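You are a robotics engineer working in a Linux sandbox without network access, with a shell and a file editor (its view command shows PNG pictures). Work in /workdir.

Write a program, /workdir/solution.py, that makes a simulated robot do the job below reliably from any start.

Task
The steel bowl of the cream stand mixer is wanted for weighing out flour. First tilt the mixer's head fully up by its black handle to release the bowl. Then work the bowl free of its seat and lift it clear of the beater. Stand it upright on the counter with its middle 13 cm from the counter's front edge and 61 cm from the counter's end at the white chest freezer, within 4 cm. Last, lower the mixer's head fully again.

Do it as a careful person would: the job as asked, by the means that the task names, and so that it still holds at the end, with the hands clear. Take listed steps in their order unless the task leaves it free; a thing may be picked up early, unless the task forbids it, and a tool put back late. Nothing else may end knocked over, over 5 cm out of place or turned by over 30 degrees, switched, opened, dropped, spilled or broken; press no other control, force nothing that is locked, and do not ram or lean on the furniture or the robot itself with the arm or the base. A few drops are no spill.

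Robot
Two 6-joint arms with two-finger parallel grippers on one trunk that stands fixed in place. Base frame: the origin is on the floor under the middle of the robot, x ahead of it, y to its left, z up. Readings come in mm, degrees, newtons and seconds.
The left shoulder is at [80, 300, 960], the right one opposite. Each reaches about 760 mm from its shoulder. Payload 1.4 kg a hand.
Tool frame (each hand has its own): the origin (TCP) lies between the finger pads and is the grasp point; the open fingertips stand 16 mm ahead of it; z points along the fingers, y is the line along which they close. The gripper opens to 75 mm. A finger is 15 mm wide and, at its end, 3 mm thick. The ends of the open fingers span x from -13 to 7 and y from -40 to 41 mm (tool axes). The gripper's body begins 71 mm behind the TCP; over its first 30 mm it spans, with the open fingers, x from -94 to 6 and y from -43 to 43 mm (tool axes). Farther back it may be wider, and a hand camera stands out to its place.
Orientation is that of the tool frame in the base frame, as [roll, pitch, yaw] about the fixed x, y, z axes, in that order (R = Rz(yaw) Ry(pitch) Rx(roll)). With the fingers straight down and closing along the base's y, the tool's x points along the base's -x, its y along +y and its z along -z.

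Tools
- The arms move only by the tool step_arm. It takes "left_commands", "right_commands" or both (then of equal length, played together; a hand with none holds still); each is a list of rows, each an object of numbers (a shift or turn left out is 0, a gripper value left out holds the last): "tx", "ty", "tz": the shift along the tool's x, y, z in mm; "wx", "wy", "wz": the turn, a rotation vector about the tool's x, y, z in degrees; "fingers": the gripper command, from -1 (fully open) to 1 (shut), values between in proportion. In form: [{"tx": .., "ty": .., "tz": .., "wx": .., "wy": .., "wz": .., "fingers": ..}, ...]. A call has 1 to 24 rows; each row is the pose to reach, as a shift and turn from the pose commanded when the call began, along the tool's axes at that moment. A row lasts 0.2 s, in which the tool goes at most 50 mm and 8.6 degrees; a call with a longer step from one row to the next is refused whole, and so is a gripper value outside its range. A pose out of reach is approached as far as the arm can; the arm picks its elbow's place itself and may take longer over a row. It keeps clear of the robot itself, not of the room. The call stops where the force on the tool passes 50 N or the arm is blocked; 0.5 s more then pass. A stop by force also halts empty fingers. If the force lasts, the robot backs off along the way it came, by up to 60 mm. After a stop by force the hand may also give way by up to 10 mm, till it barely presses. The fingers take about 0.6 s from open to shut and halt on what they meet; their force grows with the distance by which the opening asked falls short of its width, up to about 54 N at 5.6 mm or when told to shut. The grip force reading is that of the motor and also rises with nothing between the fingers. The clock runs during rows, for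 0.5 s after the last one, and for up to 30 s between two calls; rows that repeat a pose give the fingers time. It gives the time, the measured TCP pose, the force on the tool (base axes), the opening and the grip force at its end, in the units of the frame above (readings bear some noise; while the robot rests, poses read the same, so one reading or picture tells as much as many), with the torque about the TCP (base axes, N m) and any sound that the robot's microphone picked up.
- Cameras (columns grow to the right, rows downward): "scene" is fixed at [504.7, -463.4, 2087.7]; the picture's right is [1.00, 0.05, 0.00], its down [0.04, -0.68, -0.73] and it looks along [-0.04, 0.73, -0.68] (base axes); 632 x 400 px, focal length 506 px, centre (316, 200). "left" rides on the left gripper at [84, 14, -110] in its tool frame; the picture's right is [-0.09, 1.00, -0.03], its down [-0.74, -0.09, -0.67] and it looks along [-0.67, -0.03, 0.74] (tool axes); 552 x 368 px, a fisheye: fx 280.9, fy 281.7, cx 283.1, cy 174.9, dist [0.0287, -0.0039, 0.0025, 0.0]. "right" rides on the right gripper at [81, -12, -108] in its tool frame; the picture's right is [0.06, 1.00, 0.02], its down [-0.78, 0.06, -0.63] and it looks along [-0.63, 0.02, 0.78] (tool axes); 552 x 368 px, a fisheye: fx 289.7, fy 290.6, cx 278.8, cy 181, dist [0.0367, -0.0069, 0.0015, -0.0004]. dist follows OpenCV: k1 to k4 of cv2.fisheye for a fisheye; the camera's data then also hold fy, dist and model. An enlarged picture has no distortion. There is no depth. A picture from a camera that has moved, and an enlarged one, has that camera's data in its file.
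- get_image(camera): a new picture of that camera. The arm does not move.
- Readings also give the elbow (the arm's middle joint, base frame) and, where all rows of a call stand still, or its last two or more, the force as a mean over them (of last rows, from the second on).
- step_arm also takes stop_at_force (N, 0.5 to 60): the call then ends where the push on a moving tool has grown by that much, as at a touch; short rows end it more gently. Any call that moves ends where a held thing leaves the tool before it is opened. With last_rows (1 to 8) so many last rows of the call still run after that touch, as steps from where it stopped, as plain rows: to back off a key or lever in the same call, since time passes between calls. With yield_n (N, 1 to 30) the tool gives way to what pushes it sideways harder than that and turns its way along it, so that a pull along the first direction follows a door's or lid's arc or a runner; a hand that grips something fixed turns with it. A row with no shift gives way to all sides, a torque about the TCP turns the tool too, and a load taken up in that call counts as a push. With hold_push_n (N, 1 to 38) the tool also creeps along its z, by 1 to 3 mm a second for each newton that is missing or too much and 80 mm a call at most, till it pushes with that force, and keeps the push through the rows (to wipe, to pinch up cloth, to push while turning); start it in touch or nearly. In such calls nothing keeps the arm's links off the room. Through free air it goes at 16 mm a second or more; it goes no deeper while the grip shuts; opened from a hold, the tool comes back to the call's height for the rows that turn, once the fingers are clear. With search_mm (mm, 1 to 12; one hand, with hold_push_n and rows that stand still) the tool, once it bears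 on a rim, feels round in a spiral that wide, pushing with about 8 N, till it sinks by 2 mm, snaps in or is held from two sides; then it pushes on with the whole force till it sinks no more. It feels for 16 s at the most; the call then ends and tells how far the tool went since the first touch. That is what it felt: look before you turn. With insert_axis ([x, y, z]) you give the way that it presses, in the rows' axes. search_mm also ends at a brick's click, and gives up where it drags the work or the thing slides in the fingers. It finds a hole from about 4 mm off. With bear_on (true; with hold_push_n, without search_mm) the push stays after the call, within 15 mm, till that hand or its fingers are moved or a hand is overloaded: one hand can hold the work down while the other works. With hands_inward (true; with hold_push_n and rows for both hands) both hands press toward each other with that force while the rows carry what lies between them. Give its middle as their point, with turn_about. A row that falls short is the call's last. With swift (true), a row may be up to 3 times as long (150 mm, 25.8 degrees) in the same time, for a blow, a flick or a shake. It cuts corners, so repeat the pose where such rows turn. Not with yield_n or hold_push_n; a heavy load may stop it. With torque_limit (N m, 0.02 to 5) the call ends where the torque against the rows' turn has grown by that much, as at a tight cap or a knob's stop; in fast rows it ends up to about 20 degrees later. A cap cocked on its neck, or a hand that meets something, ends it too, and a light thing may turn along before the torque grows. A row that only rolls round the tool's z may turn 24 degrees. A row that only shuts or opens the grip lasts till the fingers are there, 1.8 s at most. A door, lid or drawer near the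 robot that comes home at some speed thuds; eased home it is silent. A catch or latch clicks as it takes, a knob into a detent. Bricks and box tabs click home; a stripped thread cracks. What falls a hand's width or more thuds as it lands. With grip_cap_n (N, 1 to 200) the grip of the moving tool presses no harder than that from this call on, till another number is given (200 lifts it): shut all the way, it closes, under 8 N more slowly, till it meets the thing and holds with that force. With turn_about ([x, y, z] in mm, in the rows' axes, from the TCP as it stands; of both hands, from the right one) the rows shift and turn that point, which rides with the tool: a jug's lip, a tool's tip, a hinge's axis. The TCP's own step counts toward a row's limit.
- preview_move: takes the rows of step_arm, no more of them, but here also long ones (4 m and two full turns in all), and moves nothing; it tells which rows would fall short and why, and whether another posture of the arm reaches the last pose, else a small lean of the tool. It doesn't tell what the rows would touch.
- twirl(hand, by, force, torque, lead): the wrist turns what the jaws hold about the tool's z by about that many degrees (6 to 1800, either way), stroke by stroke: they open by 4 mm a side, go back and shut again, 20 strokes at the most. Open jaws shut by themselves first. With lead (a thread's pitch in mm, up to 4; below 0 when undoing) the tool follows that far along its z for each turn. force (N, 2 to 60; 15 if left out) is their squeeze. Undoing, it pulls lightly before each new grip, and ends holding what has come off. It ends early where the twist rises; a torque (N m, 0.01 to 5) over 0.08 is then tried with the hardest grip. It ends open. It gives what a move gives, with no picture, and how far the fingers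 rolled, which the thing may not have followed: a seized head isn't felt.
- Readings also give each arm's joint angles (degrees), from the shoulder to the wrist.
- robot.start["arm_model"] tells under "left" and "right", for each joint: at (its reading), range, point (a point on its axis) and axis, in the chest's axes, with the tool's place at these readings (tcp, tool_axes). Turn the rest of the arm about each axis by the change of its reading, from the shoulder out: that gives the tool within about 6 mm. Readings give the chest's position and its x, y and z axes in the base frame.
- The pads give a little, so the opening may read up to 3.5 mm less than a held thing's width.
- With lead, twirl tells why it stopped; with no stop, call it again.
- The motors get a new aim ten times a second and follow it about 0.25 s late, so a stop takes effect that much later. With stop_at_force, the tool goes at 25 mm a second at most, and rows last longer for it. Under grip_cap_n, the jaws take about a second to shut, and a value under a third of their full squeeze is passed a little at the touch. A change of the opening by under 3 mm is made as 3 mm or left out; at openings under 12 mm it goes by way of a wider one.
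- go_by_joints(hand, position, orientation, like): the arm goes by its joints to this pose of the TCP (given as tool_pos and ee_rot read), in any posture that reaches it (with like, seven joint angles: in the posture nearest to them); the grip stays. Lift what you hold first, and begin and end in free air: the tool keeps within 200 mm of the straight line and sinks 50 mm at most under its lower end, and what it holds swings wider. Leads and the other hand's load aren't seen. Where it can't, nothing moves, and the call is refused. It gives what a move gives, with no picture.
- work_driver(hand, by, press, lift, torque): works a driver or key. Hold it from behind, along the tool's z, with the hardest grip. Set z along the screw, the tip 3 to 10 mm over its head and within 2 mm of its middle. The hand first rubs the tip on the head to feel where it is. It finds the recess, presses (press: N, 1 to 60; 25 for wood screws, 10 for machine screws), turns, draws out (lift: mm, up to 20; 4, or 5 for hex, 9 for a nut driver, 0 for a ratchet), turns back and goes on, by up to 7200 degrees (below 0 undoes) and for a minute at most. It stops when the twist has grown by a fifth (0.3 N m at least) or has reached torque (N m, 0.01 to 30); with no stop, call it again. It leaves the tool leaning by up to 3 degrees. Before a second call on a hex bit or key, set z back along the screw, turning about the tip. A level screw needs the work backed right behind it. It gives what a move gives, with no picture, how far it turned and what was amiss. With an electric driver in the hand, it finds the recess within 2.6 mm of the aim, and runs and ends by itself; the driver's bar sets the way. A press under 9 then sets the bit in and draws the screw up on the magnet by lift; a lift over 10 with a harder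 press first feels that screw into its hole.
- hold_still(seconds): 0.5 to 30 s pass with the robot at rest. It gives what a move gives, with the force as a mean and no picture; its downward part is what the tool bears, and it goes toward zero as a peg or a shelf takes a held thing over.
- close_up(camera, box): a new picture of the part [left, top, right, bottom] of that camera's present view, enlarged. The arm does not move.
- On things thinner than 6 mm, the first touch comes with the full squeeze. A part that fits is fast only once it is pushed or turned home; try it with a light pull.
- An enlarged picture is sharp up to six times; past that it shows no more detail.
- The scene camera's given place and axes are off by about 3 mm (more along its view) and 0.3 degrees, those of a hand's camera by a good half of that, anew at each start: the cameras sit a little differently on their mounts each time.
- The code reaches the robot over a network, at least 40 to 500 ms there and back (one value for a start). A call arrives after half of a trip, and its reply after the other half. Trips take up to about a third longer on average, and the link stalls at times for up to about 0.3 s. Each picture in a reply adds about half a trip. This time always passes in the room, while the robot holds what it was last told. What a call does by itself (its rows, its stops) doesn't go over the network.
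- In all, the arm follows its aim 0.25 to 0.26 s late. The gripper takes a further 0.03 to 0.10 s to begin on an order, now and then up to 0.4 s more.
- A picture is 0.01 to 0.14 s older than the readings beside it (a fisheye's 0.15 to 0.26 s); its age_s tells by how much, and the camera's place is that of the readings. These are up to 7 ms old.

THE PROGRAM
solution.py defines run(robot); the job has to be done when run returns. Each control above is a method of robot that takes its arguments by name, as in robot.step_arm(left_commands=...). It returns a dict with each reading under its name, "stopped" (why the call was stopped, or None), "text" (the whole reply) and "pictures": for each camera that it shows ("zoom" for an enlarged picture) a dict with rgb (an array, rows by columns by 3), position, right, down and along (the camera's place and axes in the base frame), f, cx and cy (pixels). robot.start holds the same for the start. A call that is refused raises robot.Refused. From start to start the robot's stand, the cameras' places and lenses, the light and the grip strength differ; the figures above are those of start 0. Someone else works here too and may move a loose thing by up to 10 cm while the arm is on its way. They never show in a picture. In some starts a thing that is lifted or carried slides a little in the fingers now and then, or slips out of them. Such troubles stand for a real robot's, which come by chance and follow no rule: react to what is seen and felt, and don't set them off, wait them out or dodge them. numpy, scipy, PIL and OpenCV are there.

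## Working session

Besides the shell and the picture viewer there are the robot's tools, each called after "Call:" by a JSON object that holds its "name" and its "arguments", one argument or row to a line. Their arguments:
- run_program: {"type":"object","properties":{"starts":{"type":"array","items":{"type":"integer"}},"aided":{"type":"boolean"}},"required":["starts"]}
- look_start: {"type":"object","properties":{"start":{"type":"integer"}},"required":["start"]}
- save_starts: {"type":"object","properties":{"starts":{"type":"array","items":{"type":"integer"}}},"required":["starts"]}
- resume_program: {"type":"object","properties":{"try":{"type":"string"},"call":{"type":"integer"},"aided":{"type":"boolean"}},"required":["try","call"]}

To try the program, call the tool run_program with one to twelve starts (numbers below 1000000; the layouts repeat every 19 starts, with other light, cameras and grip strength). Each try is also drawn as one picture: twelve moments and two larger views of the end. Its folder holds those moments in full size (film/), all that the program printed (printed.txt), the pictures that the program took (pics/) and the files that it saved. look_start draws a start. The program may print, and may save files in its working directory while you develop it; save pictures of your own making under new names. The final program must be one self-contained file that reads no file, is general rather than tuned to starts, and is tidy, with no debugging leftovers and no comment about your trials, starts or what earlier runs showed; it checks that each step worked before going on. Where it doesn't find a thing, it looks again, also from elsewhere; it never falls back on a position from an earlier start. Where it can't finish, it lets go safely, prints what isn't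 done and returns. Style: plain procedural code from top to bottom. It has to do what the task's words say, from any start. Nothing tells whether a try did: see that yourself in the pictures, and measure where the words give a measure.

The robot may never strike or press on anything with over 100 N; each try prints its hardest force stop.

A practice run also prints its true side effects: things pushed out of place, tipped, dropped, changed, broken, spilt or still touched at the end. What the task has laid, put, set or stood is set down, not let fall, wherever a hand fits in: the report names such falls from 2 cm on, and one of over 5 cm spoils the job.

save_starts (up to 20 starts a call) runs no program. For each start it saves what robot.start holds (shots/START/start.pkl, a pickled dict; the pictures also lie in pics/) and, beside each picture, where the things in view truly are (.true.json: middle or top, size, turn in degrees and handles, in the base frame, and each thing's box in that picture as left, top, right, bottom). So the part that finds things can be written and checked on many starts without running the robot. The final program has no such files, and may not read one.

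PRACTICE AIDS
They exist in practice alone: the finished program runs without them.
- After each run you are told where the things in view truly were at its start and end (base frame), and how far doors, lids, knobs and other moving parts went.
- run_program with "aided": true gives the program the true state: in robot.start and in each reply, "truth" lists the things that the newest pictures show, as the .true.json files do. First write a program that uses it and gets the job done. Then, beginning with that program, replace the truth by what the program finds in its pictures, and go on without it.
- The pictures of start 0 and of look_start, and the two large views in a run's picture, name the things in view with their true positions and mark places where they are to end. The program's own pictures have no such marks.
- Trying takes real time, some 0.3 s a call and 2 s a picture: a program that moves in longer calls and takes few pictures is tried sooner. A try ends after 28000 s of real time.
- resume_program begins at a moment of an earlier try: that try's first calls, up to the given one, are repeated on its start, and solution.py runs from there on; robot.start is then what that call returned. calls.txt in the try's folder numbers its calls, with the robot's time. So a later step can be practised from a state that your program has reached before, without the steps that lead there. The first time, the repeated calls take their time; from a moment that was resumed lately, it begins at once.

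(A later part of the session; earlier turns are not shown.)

```bash
cd /workdir && wc -l parts/*.py && cat dev/build.sh && cat parts/a_base.py
```

```text
  356 parts/a_base.py
  268 parts/b_vision.py
  119 parts/c_find.py
  128 parts/d_counter.py
  111 parts/f_head.py
  276 parts/g_bowl.py
   63 parts/h_run.py
    4 parts/w_note.py
   19 parts/x_bowl.py
   34 parts/x_common.py
   26 parts/x_drop.py
   48 parts/x_explore.py
   29 parts/x_grip.py
   49 parts/x_log.py
    5 parts/x_shots.py
   11 parts/x_views.py
 1546 total
#!/bin/bash
# build.sh dev [extra parts] | final
cd /workdir
if [ "$1" = final ]; then cat parts/[a-v]_*.py | grep -v '^ *note(' > solution.py; else shift; cat parts/[a-v]_*.py "$@" parts/x_log.py > solution.py; fi
python -c "import ast;ast.parse(open('/workdir/solution.py').read())" && wc -l solution.py
"""Tilt the mixer's head up, stand its bowl on the counter, and lower the head again.

Lengths are in mm, angles in degrees. A pose is a 4 x 4 matrix in the robot's base frame.
The mixer's own frame has its origin on the counter under the middle of its foot, x to the
right of someone who faces it, y toward its back and z up.
"""
import itertools
from types import SimpleNamespace

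import cv2
import numpy as np
from scipy.spatial import ConvexHull
from scipy.spatial.transform import Rotation

# The robot's arm.
UPPER_ARM, FOREARM, FOREARM_CRANK, WRIST_LINK = 264.0, 252.2, np.radians(13.76), 74.0
WRIST_TO_TCP = np.array([44.0, 0.0, 166.3])
JOINT_LOW = np.array([-148.0, -88.0, 18.0, -88.0, 2.0, -118.0])
JOINT_HIGH = np.array([173.0, 118.0, 175.0, 88.0, 178.0, 118.0])
STIFFNESS = np.array([80.0, 80.0, 80.0, 12.0, 10.0, 10.0])
MOST_DROOP = np.array([4.0, 6.0, 6.0, 10.0, 10.0, 10.0])
SIDE = {"left": 1, "right": -1}
OTHER = {"left": "right", "right": "left"}
SHOULDER = {hand: np.array([60.0, 300.0 * side, 960.0]) for hand, side in SIDE.items()}
UP, NOTHING = np.array([0.0, 0.0, 1.0]), np.zeros(3)

# The mixer's shape, in its own frame, with the head down.
HINGE = np.array([0.0, 135.0, 232.0])
BAR = np.array([0.0, -168.0, 287.5])
FULL_TILT = 50.0
FOOT_SIZE = np.array([127.0, 175.0])
SEAT = np.array([0.0, -95.0, 41.0])
BOWL_RADIUS, BOWL_HEIGHT = 99.0, 150.0
WORKTOP_HEIGHT, TOP_THICKNESS = 880.0, 38.0

# The job.
FROM_FRONT, FROM_END = 130.0, 610.0
STAND_OFF = 70.0
REST_HEIGHT = 1030.0


# ---------------------------------------------------------------- poses

def shift(x, y=None, z=None):
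    pose = np.eye(4)
    pose[:3, 3] = x if y is None else (x, y, z)
    return pose


def turn(x=0.0, y=0.0, z=0.0):
    pose = np.eye(4)
    pose[:3, :3] = cv2.Rodrigues(np.radians([x, y, z]).astype(float))[0]
    return pose


def turn_of(pose):
    return Rotation.from_matrix(pose[:3, :3]).as_rotvec(degrees=True)


def about(point, motion):
    return shift(point) @ motion @ shift(-np.asarray(point))


def inverse(pose):
    return np.linalg.inv(pose)


def apply(pose, points):
    return np.asarray(points, float) @ pose[:3, :3].T + pose[:3, 3]


def length(vectors):
    return np.linalg.norm(vectors, axis=-1)


def unit(vectors):
    return vectors / (length(vectors)[..., None] + 1e-12)


def nudged(pose, offset):
    """The pose shifted by offset[:3] and turned in place by offset[3:], in base axes."""
    return shift(offset[:3]) @ about(pose[:3, 3], turn(*offset[3:])) @ pose


def offset_between(start, end):
    return np.r_[end[:3, 3] - start[:3, 3], turn_of(end @ inverse(start))]


def line(start, end, step=20.0, step_turn=5.0):
    """Poses on the straight way from start (left out) to end."""
    offset = offset_between(start, end)
    count = int(max(length(offset[:3]) / step, length(offset[3:]) / step_turn)) + 1
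    return [nudged(start, offset * k / count) for k in range(1, count + 1)]


def head_pose(mixer, tilt):
    return mixer @ about(HINGE, turn(x=-tilt))


# ---------------------------------------------------------------- the arm's geometry

def joints_for(hand, poses):
    """Joint angles for tool poses, and how far inside the arm's limits they lie."""
    side, poses = SIDE[hand], np.asarray(poses)
    tool_x, tool_y, tool_z, tcp = (poses[..., :3, k] for k in range(4))
    wrist = tcp - poses[..., :3, :3] @ WRIST_TO_TCP - SHOULDER[hand]
    swing = np.arctan2(wrist[..., 1], wrist[..., 0])
    ahead = unit(wrist * [1, 1, 0])
    pitch = np.arctan2(-tool_z[..., 2], (tool_z * ahead).sum(-1))
    bend = np.arcsin(np.clip((tool_z * np.cross(UP, ahead)).sum(-1), -1, 1))
    top = ahead * np.sin(pitch)[..., None] + UP * np.cos(pitch)[..., None]
    roll = np.arctan2((tool_y * top).sum(-1), -(tool_x * top).sum(-1))
    out = length(wrist[..., :2]) - 20 - WRIST_LINK * np.cos(pitch)
    high = wrist[..., 2] + WRIST_LINK * np.sin(pitch)
    spare = UPPER_ARM + FOREARM - np.hypot(out, high)
    span = np.clip(np.hypot(out, high), 20, UPPER_ARM + FOREARM - 1e-6)
    upper = np.arctan2(high, out) + np.arccos(
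        (UPPER_ARM ** 2 + span ** 2 - FOREARM ** 2) / (2 * UPPER_ARM * span))
    elbow = FOREARM_CRANK + np.arccos(
        (span ** 2 - UPPER_ARM ** 2 - FOREARM ** 2) / (2 * UPPER_ARM * FOREARM))
    joints = np.degrees(np.stack([-side * swing, np.pi / 2 - upper, elbow, pitch + upper - elbow,
                                  np.pi / 2 + side * bend, -side * roll], -1))
    margin = np.minimum(joints - JOINT_LOW, JOINT_HIGH - joints).min(-1)
    return joints, np.min([margin, spare, length(wrist[..., :2]) - 70], 0)


def arm_at(hand, joints):
    """Tool poses for rows of joint angles, with elbow, wrist joint and wrist motor."""
    side, q = SIDE[hand], np.radians(np.atleast_2d(joints)).T[..., None]
    ahead = np.cos(q[0]) * [1, 0, 0] - side * np.sin(q[0]) * [0, 1, 0]
    across = np.cross(UP, ahead)
    slope, pitch = q[1] + q[2] - FOREARM_CRANK, q[1] + q[2] + q[3] - np.pi / 2
    elbow = SHOULDER[hand] + 20 * ahead + UPPER_ARM * (np.sin(q[1]) * ahead + np.cos(q[1]) * UP)
    knuckle = elbow + FOREARM * (np.sin(slope) * ahead + np.cos(slope) * UP)
    link, top = np.cos(pitch) * ahead - np.sin(pitch) * UP, np.sin(pitch) * ahead + np.cos(pitch) * UP
    bend, roll = side * (q[4] - np.pi / 2), -side * q[5]
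    tool_z = np.cos(bend) * link + np.sin(bend) * across
    tool_y = np.cos(roll) * np.cross(top, tool_z) + np.sin(roll) * top
    poses = np.tile(np.eye(4), (len(ahead), 1, 1))
    poses[:, :3, :3] = np.stack([np.cross(tool_y, tool_z), tool_y, tool_z], -1)
    wrist = knuckle + WRIST_LINK * link
    poses[:, :3, 3] = wrist + poses[:, :3, :3] @ WRIST_TO_TCP
    return poses, elbow, knuckle, wrist + 68 * top


def arm_balls(hand, joints, opening, fingers=True):
    """Middles and radii of balls that cover the arm and the hand."""
    poses, elbow, knuckle, motor = arm_at(hand, joints)
    jaw = [(-12, 16, -52, 18), (-45, 10, -55, 13), (-80, 10, -60, 14), (-15, 18, -70, 18), (-70, 18, -70, 18)]
    if fingers:
        jaw += [(-3, 3, 10, 7), (-7, 6, -8, 10), (-10, 10, -28, 14)]
    balls = [(x, side * (opening / 2 + y), z, r) for x, y, z, r in jaw for side in (1, -1)]
    balls += [(x, y, -88, 22) for x in (-74, -14) for y in (-24, 24)]
    balls += [(-44, 0, -120, 34), (-44, 0, -165, 36), (-85, 0, -100, 20),
              (20, 0, -110, 14), (50, 0, -110, 16), (84, 0, -110, 30)]
    balls = np.array(balls, float)
    hand_middles = np.einsum("nij,kj->nki", poses[:, :3, :3], balls[:, :3]) + poses[:, None, :3, 3]
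    upper = [elbow + (SHOULDER[hand] - elbow) * k / 5 for k in range(1, 4)]
    arm_middles = np.stack([motor] + [knuckle + (elbow - knuckle) * k / 5 for k in range(6)] + upper, 1)
    return np.concatenate([hand_middles, arm_middles], 1), np.r_[balls[:, 3], np.full(10, 42.0)]


def box_distance(points, low, high):
    outside = np.maximum(np.asarray(low) - points, points - np.asarray(high))
    return length(np.maximum(outside, 0)) + np.minimum(outside.max(-1), 0)


def drum_distance(points, foot, radius, height):
    local = points - foot
    flat = np.stack([length(local[..., :2]), local[..., 2]], -1)
    return box_distance(flat, (-radius, 0), (radius, height))


def room_distance(job, points, tilt, bowl):
    """Distance of points from the counter, the mixer, its neighbours' strip and the bowl."""
    local = apply(inverse(job.mixer), points)
    on_head = apply(inverse(head_pose(job.mixer, tilt)), points)
    distances = [local[..., 2],
                 box_distance(local, (-127, -175, 0), (127, 175, 45)),
                 box_distance(local, (-65, 45, 0), (65, 175, 240)),
                 box_distance(local, (135, -30, 0), (2000, 400, 400)),
                 box_distance(on_head, (-62, -143, 228), (62, 170, 350)),
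                 box_distance(on_head, BAR - (40, 6, 6), BAR + (40, 30, 6)),
                 drum_distance(on_head, (0, -70, 200), 48, 40),
                 length(on_head - (0, -70, 135)) - 50,
                 length(on_head - (0, -70, 96)) - 22]
    if bowl is not None:
        distances.append(drum_distance(apply(inverse(bowl), points), (0, 0, 0), 104, BOWL_HEIGHT))
    return np.min(distances, 0)


def clearance(job, hand, joints, opening, tilt, bowl, fingers=True):
    """For each row of joint angles, the least gap between the arm and the room."""
    middles, radii = arm_balls(hand, joints, opening, fingers)
    return (room_distance(job, middles, tilt, bowl) - radii).min(-1)


def bend_under(hand, joints, point, force):
    """How far a force at a point of the tool turns the soft joints, and how far the point yields."""
    poses = arm_at(hand, joints + np.vstack([np.zeros(6), 0.01 * np.eye(6)]))[0]
    places = poses[:, :3, :3] @ point + poses[:, :3, 3]
    levers = (places[1:] - places[0]) / np.radians(0.01)
    bend = levers @ force / (1000 * STIFFNESS)
    return np.degrees(bend), bend @ levers


# ---------------------------------------------------------------- moving

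def read_pose(job, hand):
    pose = shift(job.reading[hand + "_tool_pos"])
    pose[:3, :3] = Rotation.from_euler("xyz", job.reading[hand + "_ee_rot"], degrees=True).as_matrix()
    return pose


def tool_pose(job, hand):
    """Where the tool is: its reading, less the error that its camera last showed."""
    return nudged(read_pose(job, hand), -job.error[hand])


def joints_now(job, hand):
    return np.delete(job.reading[hand + "_joint angles"], 2)


def opening_now(job, hand):
    return job.reading[hand + "_grip_width"]


def aim_for(job, hand, pose, force=NOTHING, point=NOTHING):
    """What to command so that the tool rests at the pose while it exerts the force at the point."""
    joints = joints_for(hand, nudged(pose, job.error[hand]))[0]
    joints = joints + job.droop[hand] + bend_under(hand, joints, point, force)[0]
    return arm_at(hand, np.clip(joints, JOINT_LOW + 1, JOINT_HIGH - 1))[0][0]


def command(job, hand, aims, opening=None, **options):
    """Send the hand through the aims, about one row each. False if it was stopped or fell short."""
    aims = [pose for a, b in zip([job.aim[hand]] + aims, aims) for pose in line(a, b, 45, 8)]
    for first in range(0, len(aims), 24):
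        rows, part = [], aims[first:first + 24]
        for pose in part:
            step = inverse(job.aim[hand]) @ pose
            row = dict(zip(("tx", "ty", "tz", "wx", "wy", "wz"), np.r_[step[:3, 3], turn_of(step)].tolist()))
            if opening is not None:
                row["fingers"] = float(1 - opening / 37.5)
            rows.append(row)
        lead = inverse(read_pose(job, hand)) @ job.aim[hand]
        job.reading = job.robot.step_arm(**{hand + "_commands": rows}, **options)
        if job.reading["stopped"]:
            job.aim[hand] = read_pose(job, hand)
            return False
        if "out of reach" in job.reading["text"]:
            job.aim[hand] = read_pose(job, hand) @ lead
            return False
        job.aim[hand] = part[-1]
    return True


def settle(job, hand, target, force=NOTHING, point=NOTHING, within=2.0):
    """In free air, learn how far the joints hang behind their command until the tool is on target."""
    for _ in range(3):
        miss = offset_between(tool_pose(job, hand), target)
        if max(length(miss[:3]), length(miss[3:])) < within:
            break
        wanted, reached = joints_for(hand, [nudged(target, job.error[hand]), read_pose(job, hand)])[0]
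        job.droop[hand] = np.clip(job.droop[hand] + wanted - reached, -MOST_DROOP, MOST_DROOP)
        if not command(job, hand, [aim_for(job, hand, target, force, point)] * 2):
            return False
    return length(offset_between(tool_pose(job, hand), target)[:3]) < within + 6


def go_straight(job, hand, target, step=10.0, opening=None):
    """Take the empty hand along a straight line."""
    return command(job, hand, [aim_for(job, hand, pose) for pose in line(tool_pose(job, hand), target, step)], opening)


def joint_way(stops):
    way = [stops[0]]
    for start, end in zip(stops, stops[1:]):
        way += list(np.linspace(start, end, int(np.abs(end - start).sum() / 6) + 2)[1:])
    return np.array(way)


def own_gap(job, hand, joints):
    """The least gap between the hand and the rest of the robot on a way through rows of joint angles."""
    middles, radii = arm_balls(hand, joints, 75)
    other = arm_balls(OTHER[hand], joints_now(job, OTHER[hand]), 75)[0][0]
    fixed = np.vstack([other, *SHOULDER.values()])
    body = np.concatenate([middles[:, -4:], np.broadcast_to(fixed, (len(middles), *fixed.shape))], 1)
    return (length(middles[:, :-9, None] - body[:, None]) - radii[:-9, None] - 42).min()


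def free_way(job, hand, end, opening, chance):
    """Rows of joint angles from here to the end, bent as little as it takes to keep clear of things."""
    def gap(joints):
        return min(clearance(job, hand, joints, opening, job.tilt, job.bowl).min(), own_gap(job, hand, joints) + 20,
                   joints_for(hand, arm_at(hand, joints)[0])[1].min() + 40)

    start = np.clip(joints_now(job, hand), JOINT_LOW + 2, JOINT_HIGH - 2)
    wanted = min(40, gap([start, end]) - 1)
    best_cost, best = np.inf, None
    for spread in np.linspace(0, 40, 250):
        vias = [np.clip(start + (end - start) * k / 3 + chance.normal(0, spread, 6), JOINT_LOW + 3, JOINT_HIGH - 3)
                for k in (1, 2)]
        way = joint_way([start, *vias, end])
        lack = max(0, wanted - gap(way))
        cost = length(np.diff(way, axis=0)).sum() + 20 * lack
        if cost < best_cost and lack < max(wanted - 12, 3):
            best_cost, best = cost, way
        if lack == 0:
            break
    return best


def travel(job, hand, target, opening):
    """Take the empty hand through free air to the target, round whatever is in the way."""
    end = np.clip(joints_for(hand, nudged(target, job.error[hand]))[0], JOINT_LOW + 2, JOINT_HIGH - 2)
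    job.droop[hand], chance = np.zeros(6), np.random.default_rng(0)
    for _ in range(3):
        way = free_way(job, hand, end, max(opening, opening_now(job, hand)), chance)
        if way is not None and command(job, hand, list(arm_at(hand, [*way, end])[0]), opening):
            return
    raise RuntimeError("the arm finds no free way")


def hidden_share(job, hand, joints):
    """For each row of joint angles, how much of the work the arm hides from the scene camera."""
    (middles, radii), eye = arm_balls(hand, joints, 40), job.overview["position"]
    work = apply(job.mixer, list(itertools.product(range(-100, 401, 50), range(-280, -79, 50), [120])))
    off_rays = length(np.cross((middles - eye)[:, :, None], unit(work - eye)))
    return (off_rays < radii[:, None]).any(1).mean(1)


def park(job, hand, choice=0):
    """Put an idle hand beside its shoulder, fingers down, where it is least in the way or the next best."""
    rests = [shift(*SHOULDER[hand][:2], 0) @ turn(z=swing * SIDE[hand]) @ shift(210, 0, REST_HEIGHT) @ turn(y=168)
             for swing in (45, 5, -25, 85)]
    if job.mixer is None:
        go_straight(job, hand, rests[choice], 25)
        return
    joints = joints_for(hand, rests)[0]
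    room = np.minimum(clearance(job, hand, joints, 40, job.tilt, job.bowl), 100)
    rest = rests[np.argsort(100 * hidden_share(job, hand, joints) - room + (0, 10, 12, 20))[choice]]
    if length(offset_between(tool_pose(job, hand), rest)[:3]) > 50:
        travel(job, hand, rest, 40)


def failures_near(job, grips):
    """How often a grip much like each of these has already failed."""
    behind = np.array([0, 0, -100, 1])
    return sum((length((grips - failed) @ behind) < 25 for failed in job.failed), np.zeros(np.shape(grips)[:-2]))


def reach_for(job, hand, target, opening):
    """Take one hand to the target, once the other is out of its way."""
    park(job, OTHER[hand])
    travel(job, hand, target, opening)
```

```bash
cd /workdir && cat parts/b_vision.py parts/c_find.py
```

```text
# ---------------------------------------------------------------- what the mixer looks like

# The corners of the right half of each part; the left half is their mirror image.
HEAD_CORNERS = [(46.3, 157.6, 351.8), (45.7, 169.4, 343.6), (52.2, -87.0, 348.6), (61.9, 147.5, 344.3),
                (60.3, -90.8, 344.8), (58.5, 160.6, 342.5), (58.6, 157.9, 269.8), (62.2, 111.4, 236.5),
                (54.1, 136.7, 231.3), (61.9, -104.4, 235.3), (42.7, -129.0, 228.0), (46.7, -140.6, 235.3),
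                (58.9, -133.0, 235.9), (58.6, -133.4, 308.5), (40.1, -143.5, 316.8)]
FOOT_CORNERS = [(121, 162, -7.5), (89, 174, 6), (126, -135, -3.5), (85, -171, -1), (122.5, 123, 35),
                (91, 170.5, 30), (123, -130, 25), (116, -162.5, 18), (113.5, 162, 27), (95, -160, 38)]
COLUMN_CORNERS = [(70.5, 69, 7.5), (53.5, 150.5, 34.5), (51, 60.5, 229), (49.5, 147, 231)]
HANDLE_PATH = [(34.2, -150.7, 287.7), (33.7, -161.7, 287.7), (27.7, -168.2, 287.5)]
# The bowl as (radius, height), and the loop on its side, here called its ear.
BOWL_RINGS = [(44.2, 0.0), (69.1, 24.7), (86.0, 44.0), (93.5, 70.3), (99.4, 92.4), (100.0, 149.0)]
BOWL_FLOOR = (45.5, 12.0)
EAR_PATH = np.array([(102.0, 0, 135), (118, 0, 135), (130, 0, 118), (129, 0, 72), (118, 0, 60), (94, 0, 58)])
ROD_RADIUS = 5.0
# Whether a part is darker than what is seen beside it, or may be darker or brighter.
DARK, EITHER = 1, 0


def ring(radius, height, count=48):
    angles = np.arange(count) * 2 * np.pi / count
    return np.stack([radius * np.cos(angles), radius * np.sin(angles), np.full(count, height)], 1)


def mirrored(corners):
    return np.vstack([corners, np.array(corners)[::-1] * [-1, 1, 1]]).astype(float)


def solid(name, part, shade, corners):
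    faces = np.unique(ConvexHull(corners).equations.round(4), axis=0)
    return SimpleNamespace(name=name, part=part, shade=shade, corners=corners, faces=faces)


SOLIDS = [solid("head", "head", EITHER, mirrored(HEAD_CORNERS)),
          solid("hub", "head", DARK, np.vstack([ring(43.2, z, 20) for z in (206.2, 229.4)]) + [0, -71.5, 0]),
          solid("foot", "body", DARK, mirrored(FOOT_CORNERS)),
          solid("column", "body", DARK, mirrored(COLUMN_CORNERS)),
          solid("belly", "bowl", EITHER, np.vstack([ring(*size, 32) for size in BOWL_RINGS]))]


def silhouette(corners, eye):
    """The edges that outline a convex solid as seen from the eye, clockwise."""
    rays = corners - eye
    along = unit(unit(rays).mean(0))
    right = unit(np.cross(along, UP))
    flat = np.stack([rays @ right, rays @ np.cross(along, right)], 1) / np.maximum(rays @ along, 1)[:, None]
    loop = corners[ConvexHull(flat).vertices]
    return loop, np.roll(loop, -1, 0)


def spread_along(starts, ends, spacing):
    """Evenly spaced points on the edges, with the edges' directions."""
    reached = np.cumsum(length(ends - starts))
    places = np.arange(spacing / 2, reached[-1], spacing)
    edge = np.searchsorted(reached, places)
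    ways = unit(ends - starts)[edge]
    return ends[edge] - ways * (reached[edge] - places)[:, None], ways


def ray_span(faces, eye, points):
    """Where the rays to the points enter and leave a convex solid, in mm beyond each point."""
    rates = unit(points - eye) @ faces[:, :3].T + 1e-12
    hits = -(faces[:, :3] @ eye + faces[:, 3]) / rates - length(points - eye)[:, None]
    return np.where(rates < 0, hits, -np.inf).max(1), np.where(rates > 0, hits, np.inf).min(1)


def part_poses(scene):
    return {"body": scene.mixer, "head": head_pose(scene.mixer, scene.tilt), "bowl": scene.bowl}


def outline(scene, eye, spacing=8.0):
    """Points on the edges of mixer and bowl that the eye can see, each in its part's frame."""
    poses = part_poses(scene)
    eyes = {part: apply(inverse(pose), eye) for part, pose in poses.items()}
    groups = []
    for body in SOLIDS:
        starts, ends = silhouette(body.corners, eyes[body.part])
        points, ways = spread_along(starts, ends, spacing)
        keep = (points[:, 2] < BOWL_HEIGHT - 8) | (body.part != "bowl")
        groups.append((body.name, body.part, body.shade, points[keep], unit(np.cross(ways, points - eyes[body.part]))[keep]))
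    for name, part, shade, path in (("handle", "head", DARK, mirrored(HANDLE_PATH)), ("ear", "bowl", EITHER, EAR_PATH)):
        points, ways = spread_along(path[:-1], path[1:], spacing / 2.5)
        for side in (1, -1):
            outward = side * unit(np.cross(ways, points - eyes[part]))
            groups.append((name, part, shade, points + ROD_RADIUS * outward, outward))
    rim = ring(BOWL_RADIUS, BOWL_HEIGHT - 1, int(700 / spacing))
    floor = ring(*BOWL_FLOOR, int(320 / spacing))
    to_eye = eyes["bowl"] - floor
    at_rim = floor + to_eye * (BOWL_HEIGHT - BOWL_FLOOR[1]) / np.maximum(to_eye[:, 2:], 1)
    for name, points in (("rim", rim), ("floor", floor[length(at_rim[:, :2]) < BOWL_RADIUS - 4])):
        groups.append((name, "bowl", EITHER, points, unit(np.cross(np.cross(UP, points), points - eyes["bowl"]))))
    name, part, shade = (np.repeat([group[k] for group in groups], [len(group[3]) for group in groups]) for k in range(3))
    marks = SimpleNamespace(name=name, part=part, shade=shade, point=np.vstack([group[3] for group in groups]),
                            outward=np.vstack([group[4] for group in groups]))
    world = placed(scene, marks.part, marks.point)
    nearest, backdrop = np.full(len(name), np.inf), np.full(len(name), EITHER)
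    for body in SOLIDS:
        enters, leaves = ray_span(body.faces, eyes[body.part], apply(inverse(poses[body.part]), world))
        own = (name == body.name) | ((name == "floor") & (body.part == "bowl"))
        first = (enters < leaves) & (enters < nearest) & ~own
        nearest[first], backdrop[first] = enters[first], body.shade
    return chosen(marks, (nearest > -3) & ((shade != DARK) | (backdrop != DARK)))


def chosen(marks, which):
    return SimpleNamespace(**{key: value[which] for key, value in vars(marks).items()})


def placed(scene, parts, points):
    world = np.empty_like(points)
    for part, pose in part_poses(scene).items():
        world[parts == part] = apply(pose, points[parts == part])
    return world


# ---------------------------------------------------------------- pictures

def project(picture, points):
    rays = np.asarray(points, float) - picture["position"]
    x, y, z = (rays @ picture[axis] for axis in ("right", "down", "along"))
    if picture.get("model") == "fisheye":
        angle = np.arctan2(np.hypot(x, y), z)
        scale = angle * np.polyval(np.r_[picture["dist"][::-1], 1], angle ** 2) / (np.hypot(x, y) + 1e-9)
    else:
        scale = 1 / np.maximum(z, 1e-3)
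    return np.stack([picture["cx"] + picture["f"] * scale * x,
                     picture["cy"] + picture.get("fy", picture["f"]) * scale * y], -1) - 0.5


def sample(image, pixels):
    """The image's values at the pixels; zero outside it."""
    shape = pixels.shape[:-1] + image.shape[2:]
    if pixels.size == 0:
        return np.zeros(shape)
    grid = np.asarray(pixels, np.float32).reshape(-1, pixels.shape[-2], 2)
    return cv2.remap(image, grid, None, cv2.INTER_LINEAR).reshape(shape)


def prepare(job, picture, camera):
    """Add to a picture its smoothed colours and the mask of what the robot itself leaves free."""
    free = np.zeros(picture["rgb"].shape[:2], np.uint8)
    free[3:-3, 3:-3] = 1
    if picture.get("model") == "fisheye":
        free &= cv2.erode((cv2.blur(picture["rgb"].max(2), (5, 5)) > 2).astype(np.uint8), np.ones((15, 15)))
    for hand in SIDE:
        if hand == camera:
            half, tool = opening_now(job, hand) / 2, read_pose(job, hand)
            finger = [(x, half + y, 18) for x in (-14, 8) for y in (-2, 6)]
            finger += [(x, half + y, -60) for x in (-60, 8) for y in (-2, 38)]
            body = [(x, y, z) for x in (-94, 10) for y in (-48, 0, 48) for z in (-58, -130)]
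            for corners in (finger, np.array(finger) * [1, -1, 1], body):
                cv2.fillConvexPoly(free, cv2.convexHull(project(picture, apply(tool, corners)).astype(np.int32)), 0)
        elif camera == "scene":
            middles, radii = arm_balls(hand, joints_now(job, hand), opening_now(job, hand))
            sizes = picture["f"] * radii / length(middles[0] - picture["position"])
            for pixel, size in zip(project(picture, middles[0]), sizes):
                cv2.circle(free, tuple(np.clip(pixel, -1e5, 1e5).astype(int).tolist()), int(size), 0, -1)
    smooth = cv2.GaussianBlur(picture["rgb"].astype(np.float32), (0, 0), 0.8)
    return dict(picture, free=free.astype(np.float32), smooth=smooth)


def edge_offsets(picture, pixels, normals, shade, reach):
    """How far along each normal the best edge lies, and how distinct it is (0 to 1)."""
    steps = np.arange(-int(reach) - 2, int(reach) + 3)
    spots = pixels[:, None] + steps[:, None] * normals[:, None]
    sideways = (normals[:, ::-1] * [1, -1])[:, None]
    colours = sum(sample(picture["smooth"], spots + k * sideways) for k in (-1.5, 0, 1.5)) / 3
    change = colours[:, 2:] - colours[:, :-2]
    slope = np.where(shade[:, None] == EITHER, length(change) / 1.73, shade[:, None] * change.mean(-1))
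    peaks = (slope[:, 1:-1] >= slope[:, :-2]) & (slope[:, 1:-1] > slope[:, 2:])
    contrast = np.maximum(slope[:, 1:-1] - 2, 0) / (colours[:, 2:-2].mean(-1) + 30)
    distinct = peaks * (sample(picture["free"], spots[:, 2:-2]) > 0.99) * contrast / (contrast + 0.08)
    rows = np.arange(len(pixels))
    best = (distinct * np.exp(-0.5 * (steps[2:-2] / reach) ** 2)).argmax(1)
    before, at, after = (slope[rows, best + k] for k in range(3))
    fraction = np.clip((after - before) / np.maximum(2 * (2 * at - before - after), 1e-6), -0.5, 0.5)
    return steps[2:-2][best] + fraction, distinct[rows, best]


def edge_distances(picture):
    """Maps of the distance to the nearest edge, for each of 12 directions from dark to bright."""
    light = 100 * np.log(cv2.GaussianBlur(picture["smooth"], (0, 0), 0.8) + 25)
    across, down = cv2.Sobel(light, -1, 1, 0), cv2.Sobel(light, -1, 0, 1)
    edges = (cv2.Canny(across.astype(np.int16), down.astype(np.int16), 18, 40, L2gradient=True) > 0) & (picture["free"] > 0)
    direction = np.arctan2(down.sum(-1), across.sum(-1))
    return np.array([cv2.distanceTransform(np.uint8(~(edges & (np.cos(direction - k * np.pi / 6) > 0.88))), cv2.DIST_L2, 3)
                     for k in range(12)])


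def mismatch(picture, maps, pixels, normals, shade, cap):
    """For each row of pixels, how badly they lie on edges of the right kind (0 to 1)."""
    height, width = picture["free"].shape
    u, v = (np.clip(pixels[..., k] + 0.5, 0, size - 1).astype(int) for k, size in enumerate((width, height)))
    direction = np.round(np.arctan2(normals[:, 1], normals[:, 0]) * 6 / np.pi).astype(int)
    distance = np.minimum(maps[direction % 12, v, u], maps[(direction + 6 * (shade == EITHER)) % 12, v, u])
    return np.where(picture["free"][v, u] > 0, np.minimum(distance / cap, 1), 0.7).mean(-1)


# ---------------------------------------------------------------- fitting the shape to pictures

def varied(scene, change):
    """The scene moved as a whole (6 numbers), its head tilted (1) and its bowl moved (6)."""
    whole = shift(change[:3]) @ about(scene.pivot, turn(*change[3:6]))
    rim = shift(0, 0, BOWL_HEIGHT)
    bowl = nudged(scene.bowl @ rim, change[7:]) @ inverse(rim)
    return SimpleNamespace(mixer=whole @ scene.mixer, tilt=scene.tilt + change[6], bowl=whole @ bowl,
                           pivot=scene.pivot, change=change)


def in_picture(picture, scene, marks):
    """The marks' pixels and their outward normals."""
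    pixels = project(picture, placed(scene, marks.part, marks.point))
    beyond = project(picture, placed(scene, marks.part, marks.point + 0.5 * marks.outward))
    return pixels, unit(beyond - pixels)


def linearised(picture, scene, change, doubt, names, spacing=8.0):
    """The visible marks, their pixels and normals, and how the pixels move with the change."""
    now = varied(scene, change)
    marks = outline(now, picture["position"], spacing)
    marks = chosen(marks, np.isin(marks.name, names))
    pixels, normals = in_picture(picture, now, marks)
    flow = np.zeros(pixels.shape + (len(change),))
    for k in np.flatnonzero(doubt):
        moved = varied(scene, change + 0.01 * np.eye(len(change))[k])
        flow[..., k] = (project(picture, placed(moved, marks.part, marks.point)) - pixels) / 0.01
    return marks, pixels, normals, flow


def search(picture, scene, doubt, names):
    """A rough fit: a crowd of guesses within the doubt, thinned out and narrowed in rounds."""
    maps, chance = edge_distances(picture), np.random.default_rng(0)
    crowd = np.zeros((1, len(doubt)))
    for scatter, cap in ((1.2, 14), (0.5, 12), (0.35, 10), (0.25, 8), (0.15, 6), (0.1, 5), (0.06, 4), (0.04, 3)):
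        around = crowd[0]
        marks, pixels, normals, flow = linearised(picture, scene, around * doubt, doubt, names, 12.0)
        if len(pixels) == 0:
            break
        crowd = np.vstack([crowd, chance.choice(crowd, 3000) + chance.normal(0, scatter, (3000, len(doubt))) * (doubt > 0)])
        guesses = pixels + np.tensordot((crowd - around) * doubt, flow, (1, 2))
        cost = mismatch(picture, maps, guesses, normals, marks.shade, cap) + 0.003 * (crowd ** 2).sum(1)
        crowd = crowd[np.argsort(cost)[:40]]
    return crowd[0] * doubt


def refine(picture, scene, doubt, names, change=np.zeros(13), reaches=(8, 6, 4, 3, 3)):
    """Pull the shape's edges onto those in the picture. Tells which share of each was found."""
    for reach in reaches:
        marks, pixels, normals, flow = linearised(picture, scene, change, doubt, names)
        scale = np.clip(picture["f"] / length(placed(scene, marks.part, marks.point) - picture["position"]), 1, 3)[:, None]
        gaps, distinct = edge_offsets(picture, pixels, normals * scale, marks.shade, reach)
        rows, left = (normals[..., None] * flow).sum(1) * doubt / scale, gaps
        for _ in range(6):
            pull = 0.3 * distinct / (1 + (3 * left / reach) ** 2) ** 2
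            step = np.linalg.solve(rows.T * pull @ rows + np.eye(len(doubt)),
                                   rows.T @ (pull * gaps) - change / np.maximum(doubt, 1e-9))
            left = gaps - rows @ step
        change = change + step * doubt
    fit = varied(scene, change)
    shown, matched = sample(picture["free"], pixels) > 0.99, (np.abs(left) < 1.5) & (distinct > 0.25)
    fit.share = {name: matched[marks.name == name].sum() / max(shown[marks.name == name].sum(), 25) for name in names}
    return fit


def track(picture, scene, doubt, names):
    return refine(picture, scene, doubt, names, search(picture, scene, doubt, names))

# ---------------------------------------------------------------- finding the mixer

MIXER_MARKS = ["head", "hub", "foot", "column", "handle"]
BOWL_MARKS = ["rim", "belly", "floor"]


def doubts(place=0, height=0, lean=0, heading=0, tilt=0, bowl=0, bowl_height=0, bowl_lean=0, bowl_heading=0):
    """How far each of the numbers in varied() may be off; those left at 0 are held."""
    return np.array([place, place, height, lean, lean, heading, tilt,
                     bowl, bowl, bowl_height, bowl_lean, bowl_lean, bowl_heading], float)


def scene_around(mixer, tilt=0.0, bowl=None):
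    bowl = mixer @ shift(SEAT) if bowl is None else bowl
    return SimpleNamespace(mixer=mixer, tilt=tilt, bowl=bowl, pivot=apply(mixer, (0, 0, 200)))


def take_picture(job, camera):
    return prepare(job, job.robot.get_image(camera=camera)["pictures"][camera], camera)


def close_up(job, middle, radius):
    """The scene camera's view of a ball, enlarged."""
    size = np.array(job.overview["rgb"].shape[1::-1])
    half = size * min(job.overview["f"] * radius / length(middle - job.overview["position"]) / size[1], 0.49)
    centre = np.clip(project(job.overview, middle), half + 0.5, size - half - 0.5)
    reply = job.robot.close_up(camera="scene", box=np.r_[centre - half, centre + half].tolist())
    return prepare(job, reply["pictures"]["zoom"], "scene")


def mixer_guesses(picture, tilt, count=12):
    """Try the mixer's outline at all places and headings within reach; keep the best."""
    maps, grey = edge_distances(picture), picture["smooth"].mean(2)
    light = np.clip(grey / np.percentile(grey, 60), 0.3, 1)
    grid = np.array(list(itertools.product(np.arange(-90, 91, 12), np.arange(-90, 91, 12), [0])))
    cream = list(itertools.product((-35, 0, 35), (-90, -60, -30, 0, 30), [335]))
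    guesses = []
    for x, y in itertools.product(range(190, 900, 190), range(-950, 951, 190)):
        for heading in np.degrees(np.arctan2(y, x)) - 90 + np.arange(-66, 67, 6):
            mixer = shift(x, y, WORKTOP_HEIGHT) @ turn(z=heading)
            if not sample(picture["free"], project(picture, apply(mixer, (0, 0, 290)) + grid)).any():
                break
            scene = scene_around(mixer, tilt)
            marks = outline(scene, picture["position"], 20.0)
            marks = chosen(marks, np.isin(marks.name, MIXER_MARKS))
            pixels = project(picture, placed(scene, marks.part, marks.point) + grid[:, None])
            inside = placed(scene, marks.part, marks.point - 5 * marks.outward)[marks.shade == DARK]
            cost = (mismatch(picture, maps, pixels, in_picture(picture, scene, marks)[1], marks.shade, 6)
                    + sample(light - 1, project(picture, inside + grid[:, None])).mean(1)
                    - sample(light, project(picture, apply(head_pose(mixer, tilt), cream) + grid[:, None])).mean(1))
            guesses.append((cost.min(), shift(grid[cost.argmin()]) @ mixer))
    return [mixer for _, mixer in sorted(guesses, key=lambda guess: guess[0])[:count]]


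def match_quality(fit):
    return fit.share["head"] + fit.share["foot"] + fit.share["handle"]


def spot_mixer(picture, tilt):
    """The best match in a whole picture, as an upright mixer. A hand's camera may be some degrees off."""
    doubt = doubts(20, 20, 3, 6) if picture.get("model") == "fisheye" else doubts(20, 10, 0.3, 6)
    fits = [refine(picture, scene_around(mixer, tilt), doubt, MIXER_MARKS, reaches=(6, 4, 3, 2, 2))
            for mixer in mixer_guesses(picture, tilt)]
    mixer = max(fits, key=match_quality).mixer
    return scene_around(shift(mixer[:3, 3]) @ turn(z=turn_of(mixer)[2]), tilt)


def closer_fit(job, scene):
    picture = close_up(job, apply(scene.mixer, (0, 0, 190 + scene.tilt)), 270 + scene.tilt)
    return track(picture, scene, doubts(15, 15, 0.3, 3, tilt=4, bowl=10), MIXER_MARKS + BOWL_MARKS)


def mixer_views(job):
    """Pictures to seek the mixer in: from above, again with the arms moved, and from the hands."""
    job.overview = take_picture(job, "scene")
    yield job.overview
    for choice in (0, 2, 3):
        for hand in SIDE:
            park(job, hand, choice)
        job.overview = take_picture(job, "scene")
        yield job.overview
        for hand in SIDE:
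            yield take_picture(job, hand)


def find_mixer(job):
    for picture in mixer_views(job):
        for tilt in (job.tilt, FULL_TILT - job.tilt, FULL_TILT / 2):
            fit = closer_fit(job, spot_mixer(picture, tilt))
            note('find', match_quality(fit), fit.tilt)
            if match_quality(fit) > 1.4:
                job.mixer, job.tilt, job.bowl = fit.mixer, fit.tilt, fit.bowl
                return
    raise RuntimeError("the mixer was not found")


def mixer_in_place(job):
    """Look at the mixer and its head from above. False if it had moved and was found anew."""
    fit = closer_fit(job, scene_around(job.mixer, job.tilt, job.bowl))
    moved = length(apply(fit.mixer, BAR) - apply(job.mixer, BAR))
    note('above', match_quality(fit), moved, fit.tilt)
    if match_quality(fit) > 1.2 and moved < 15:
        job.tilt = fit.tilt
        return True
    find_mixer(job)
    return False


def look_by_hand(job, hand):
    """Fit mixer and bowl to the hand camera's picture. Its shift and turn are the readings' error."""
    picture = take_picture(job, hand)
    scene = scene_around(job.mixer, job.tilt, job.bowl)
    scene.pivot = tool_pose(job, hand)[:3, 3]
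    doubt, names = doubts(8, 8, 3, 3, tilt=0.7, bowl=4, bowl_height=2), MIXER_MARKS + BOWL_MARKS
    fits = [track(picture, scene, doubt, names), refine(picture, scene, doubt, names, np.r_[job.error[hand], np.zeros(7)])]
    fit = max(fits, key=lambda fit: sum(fit.share.values()))
    note('hand', fit.change[:10], list(fit.share.values()), pic=(picture, fit))
    return picture, fit
```

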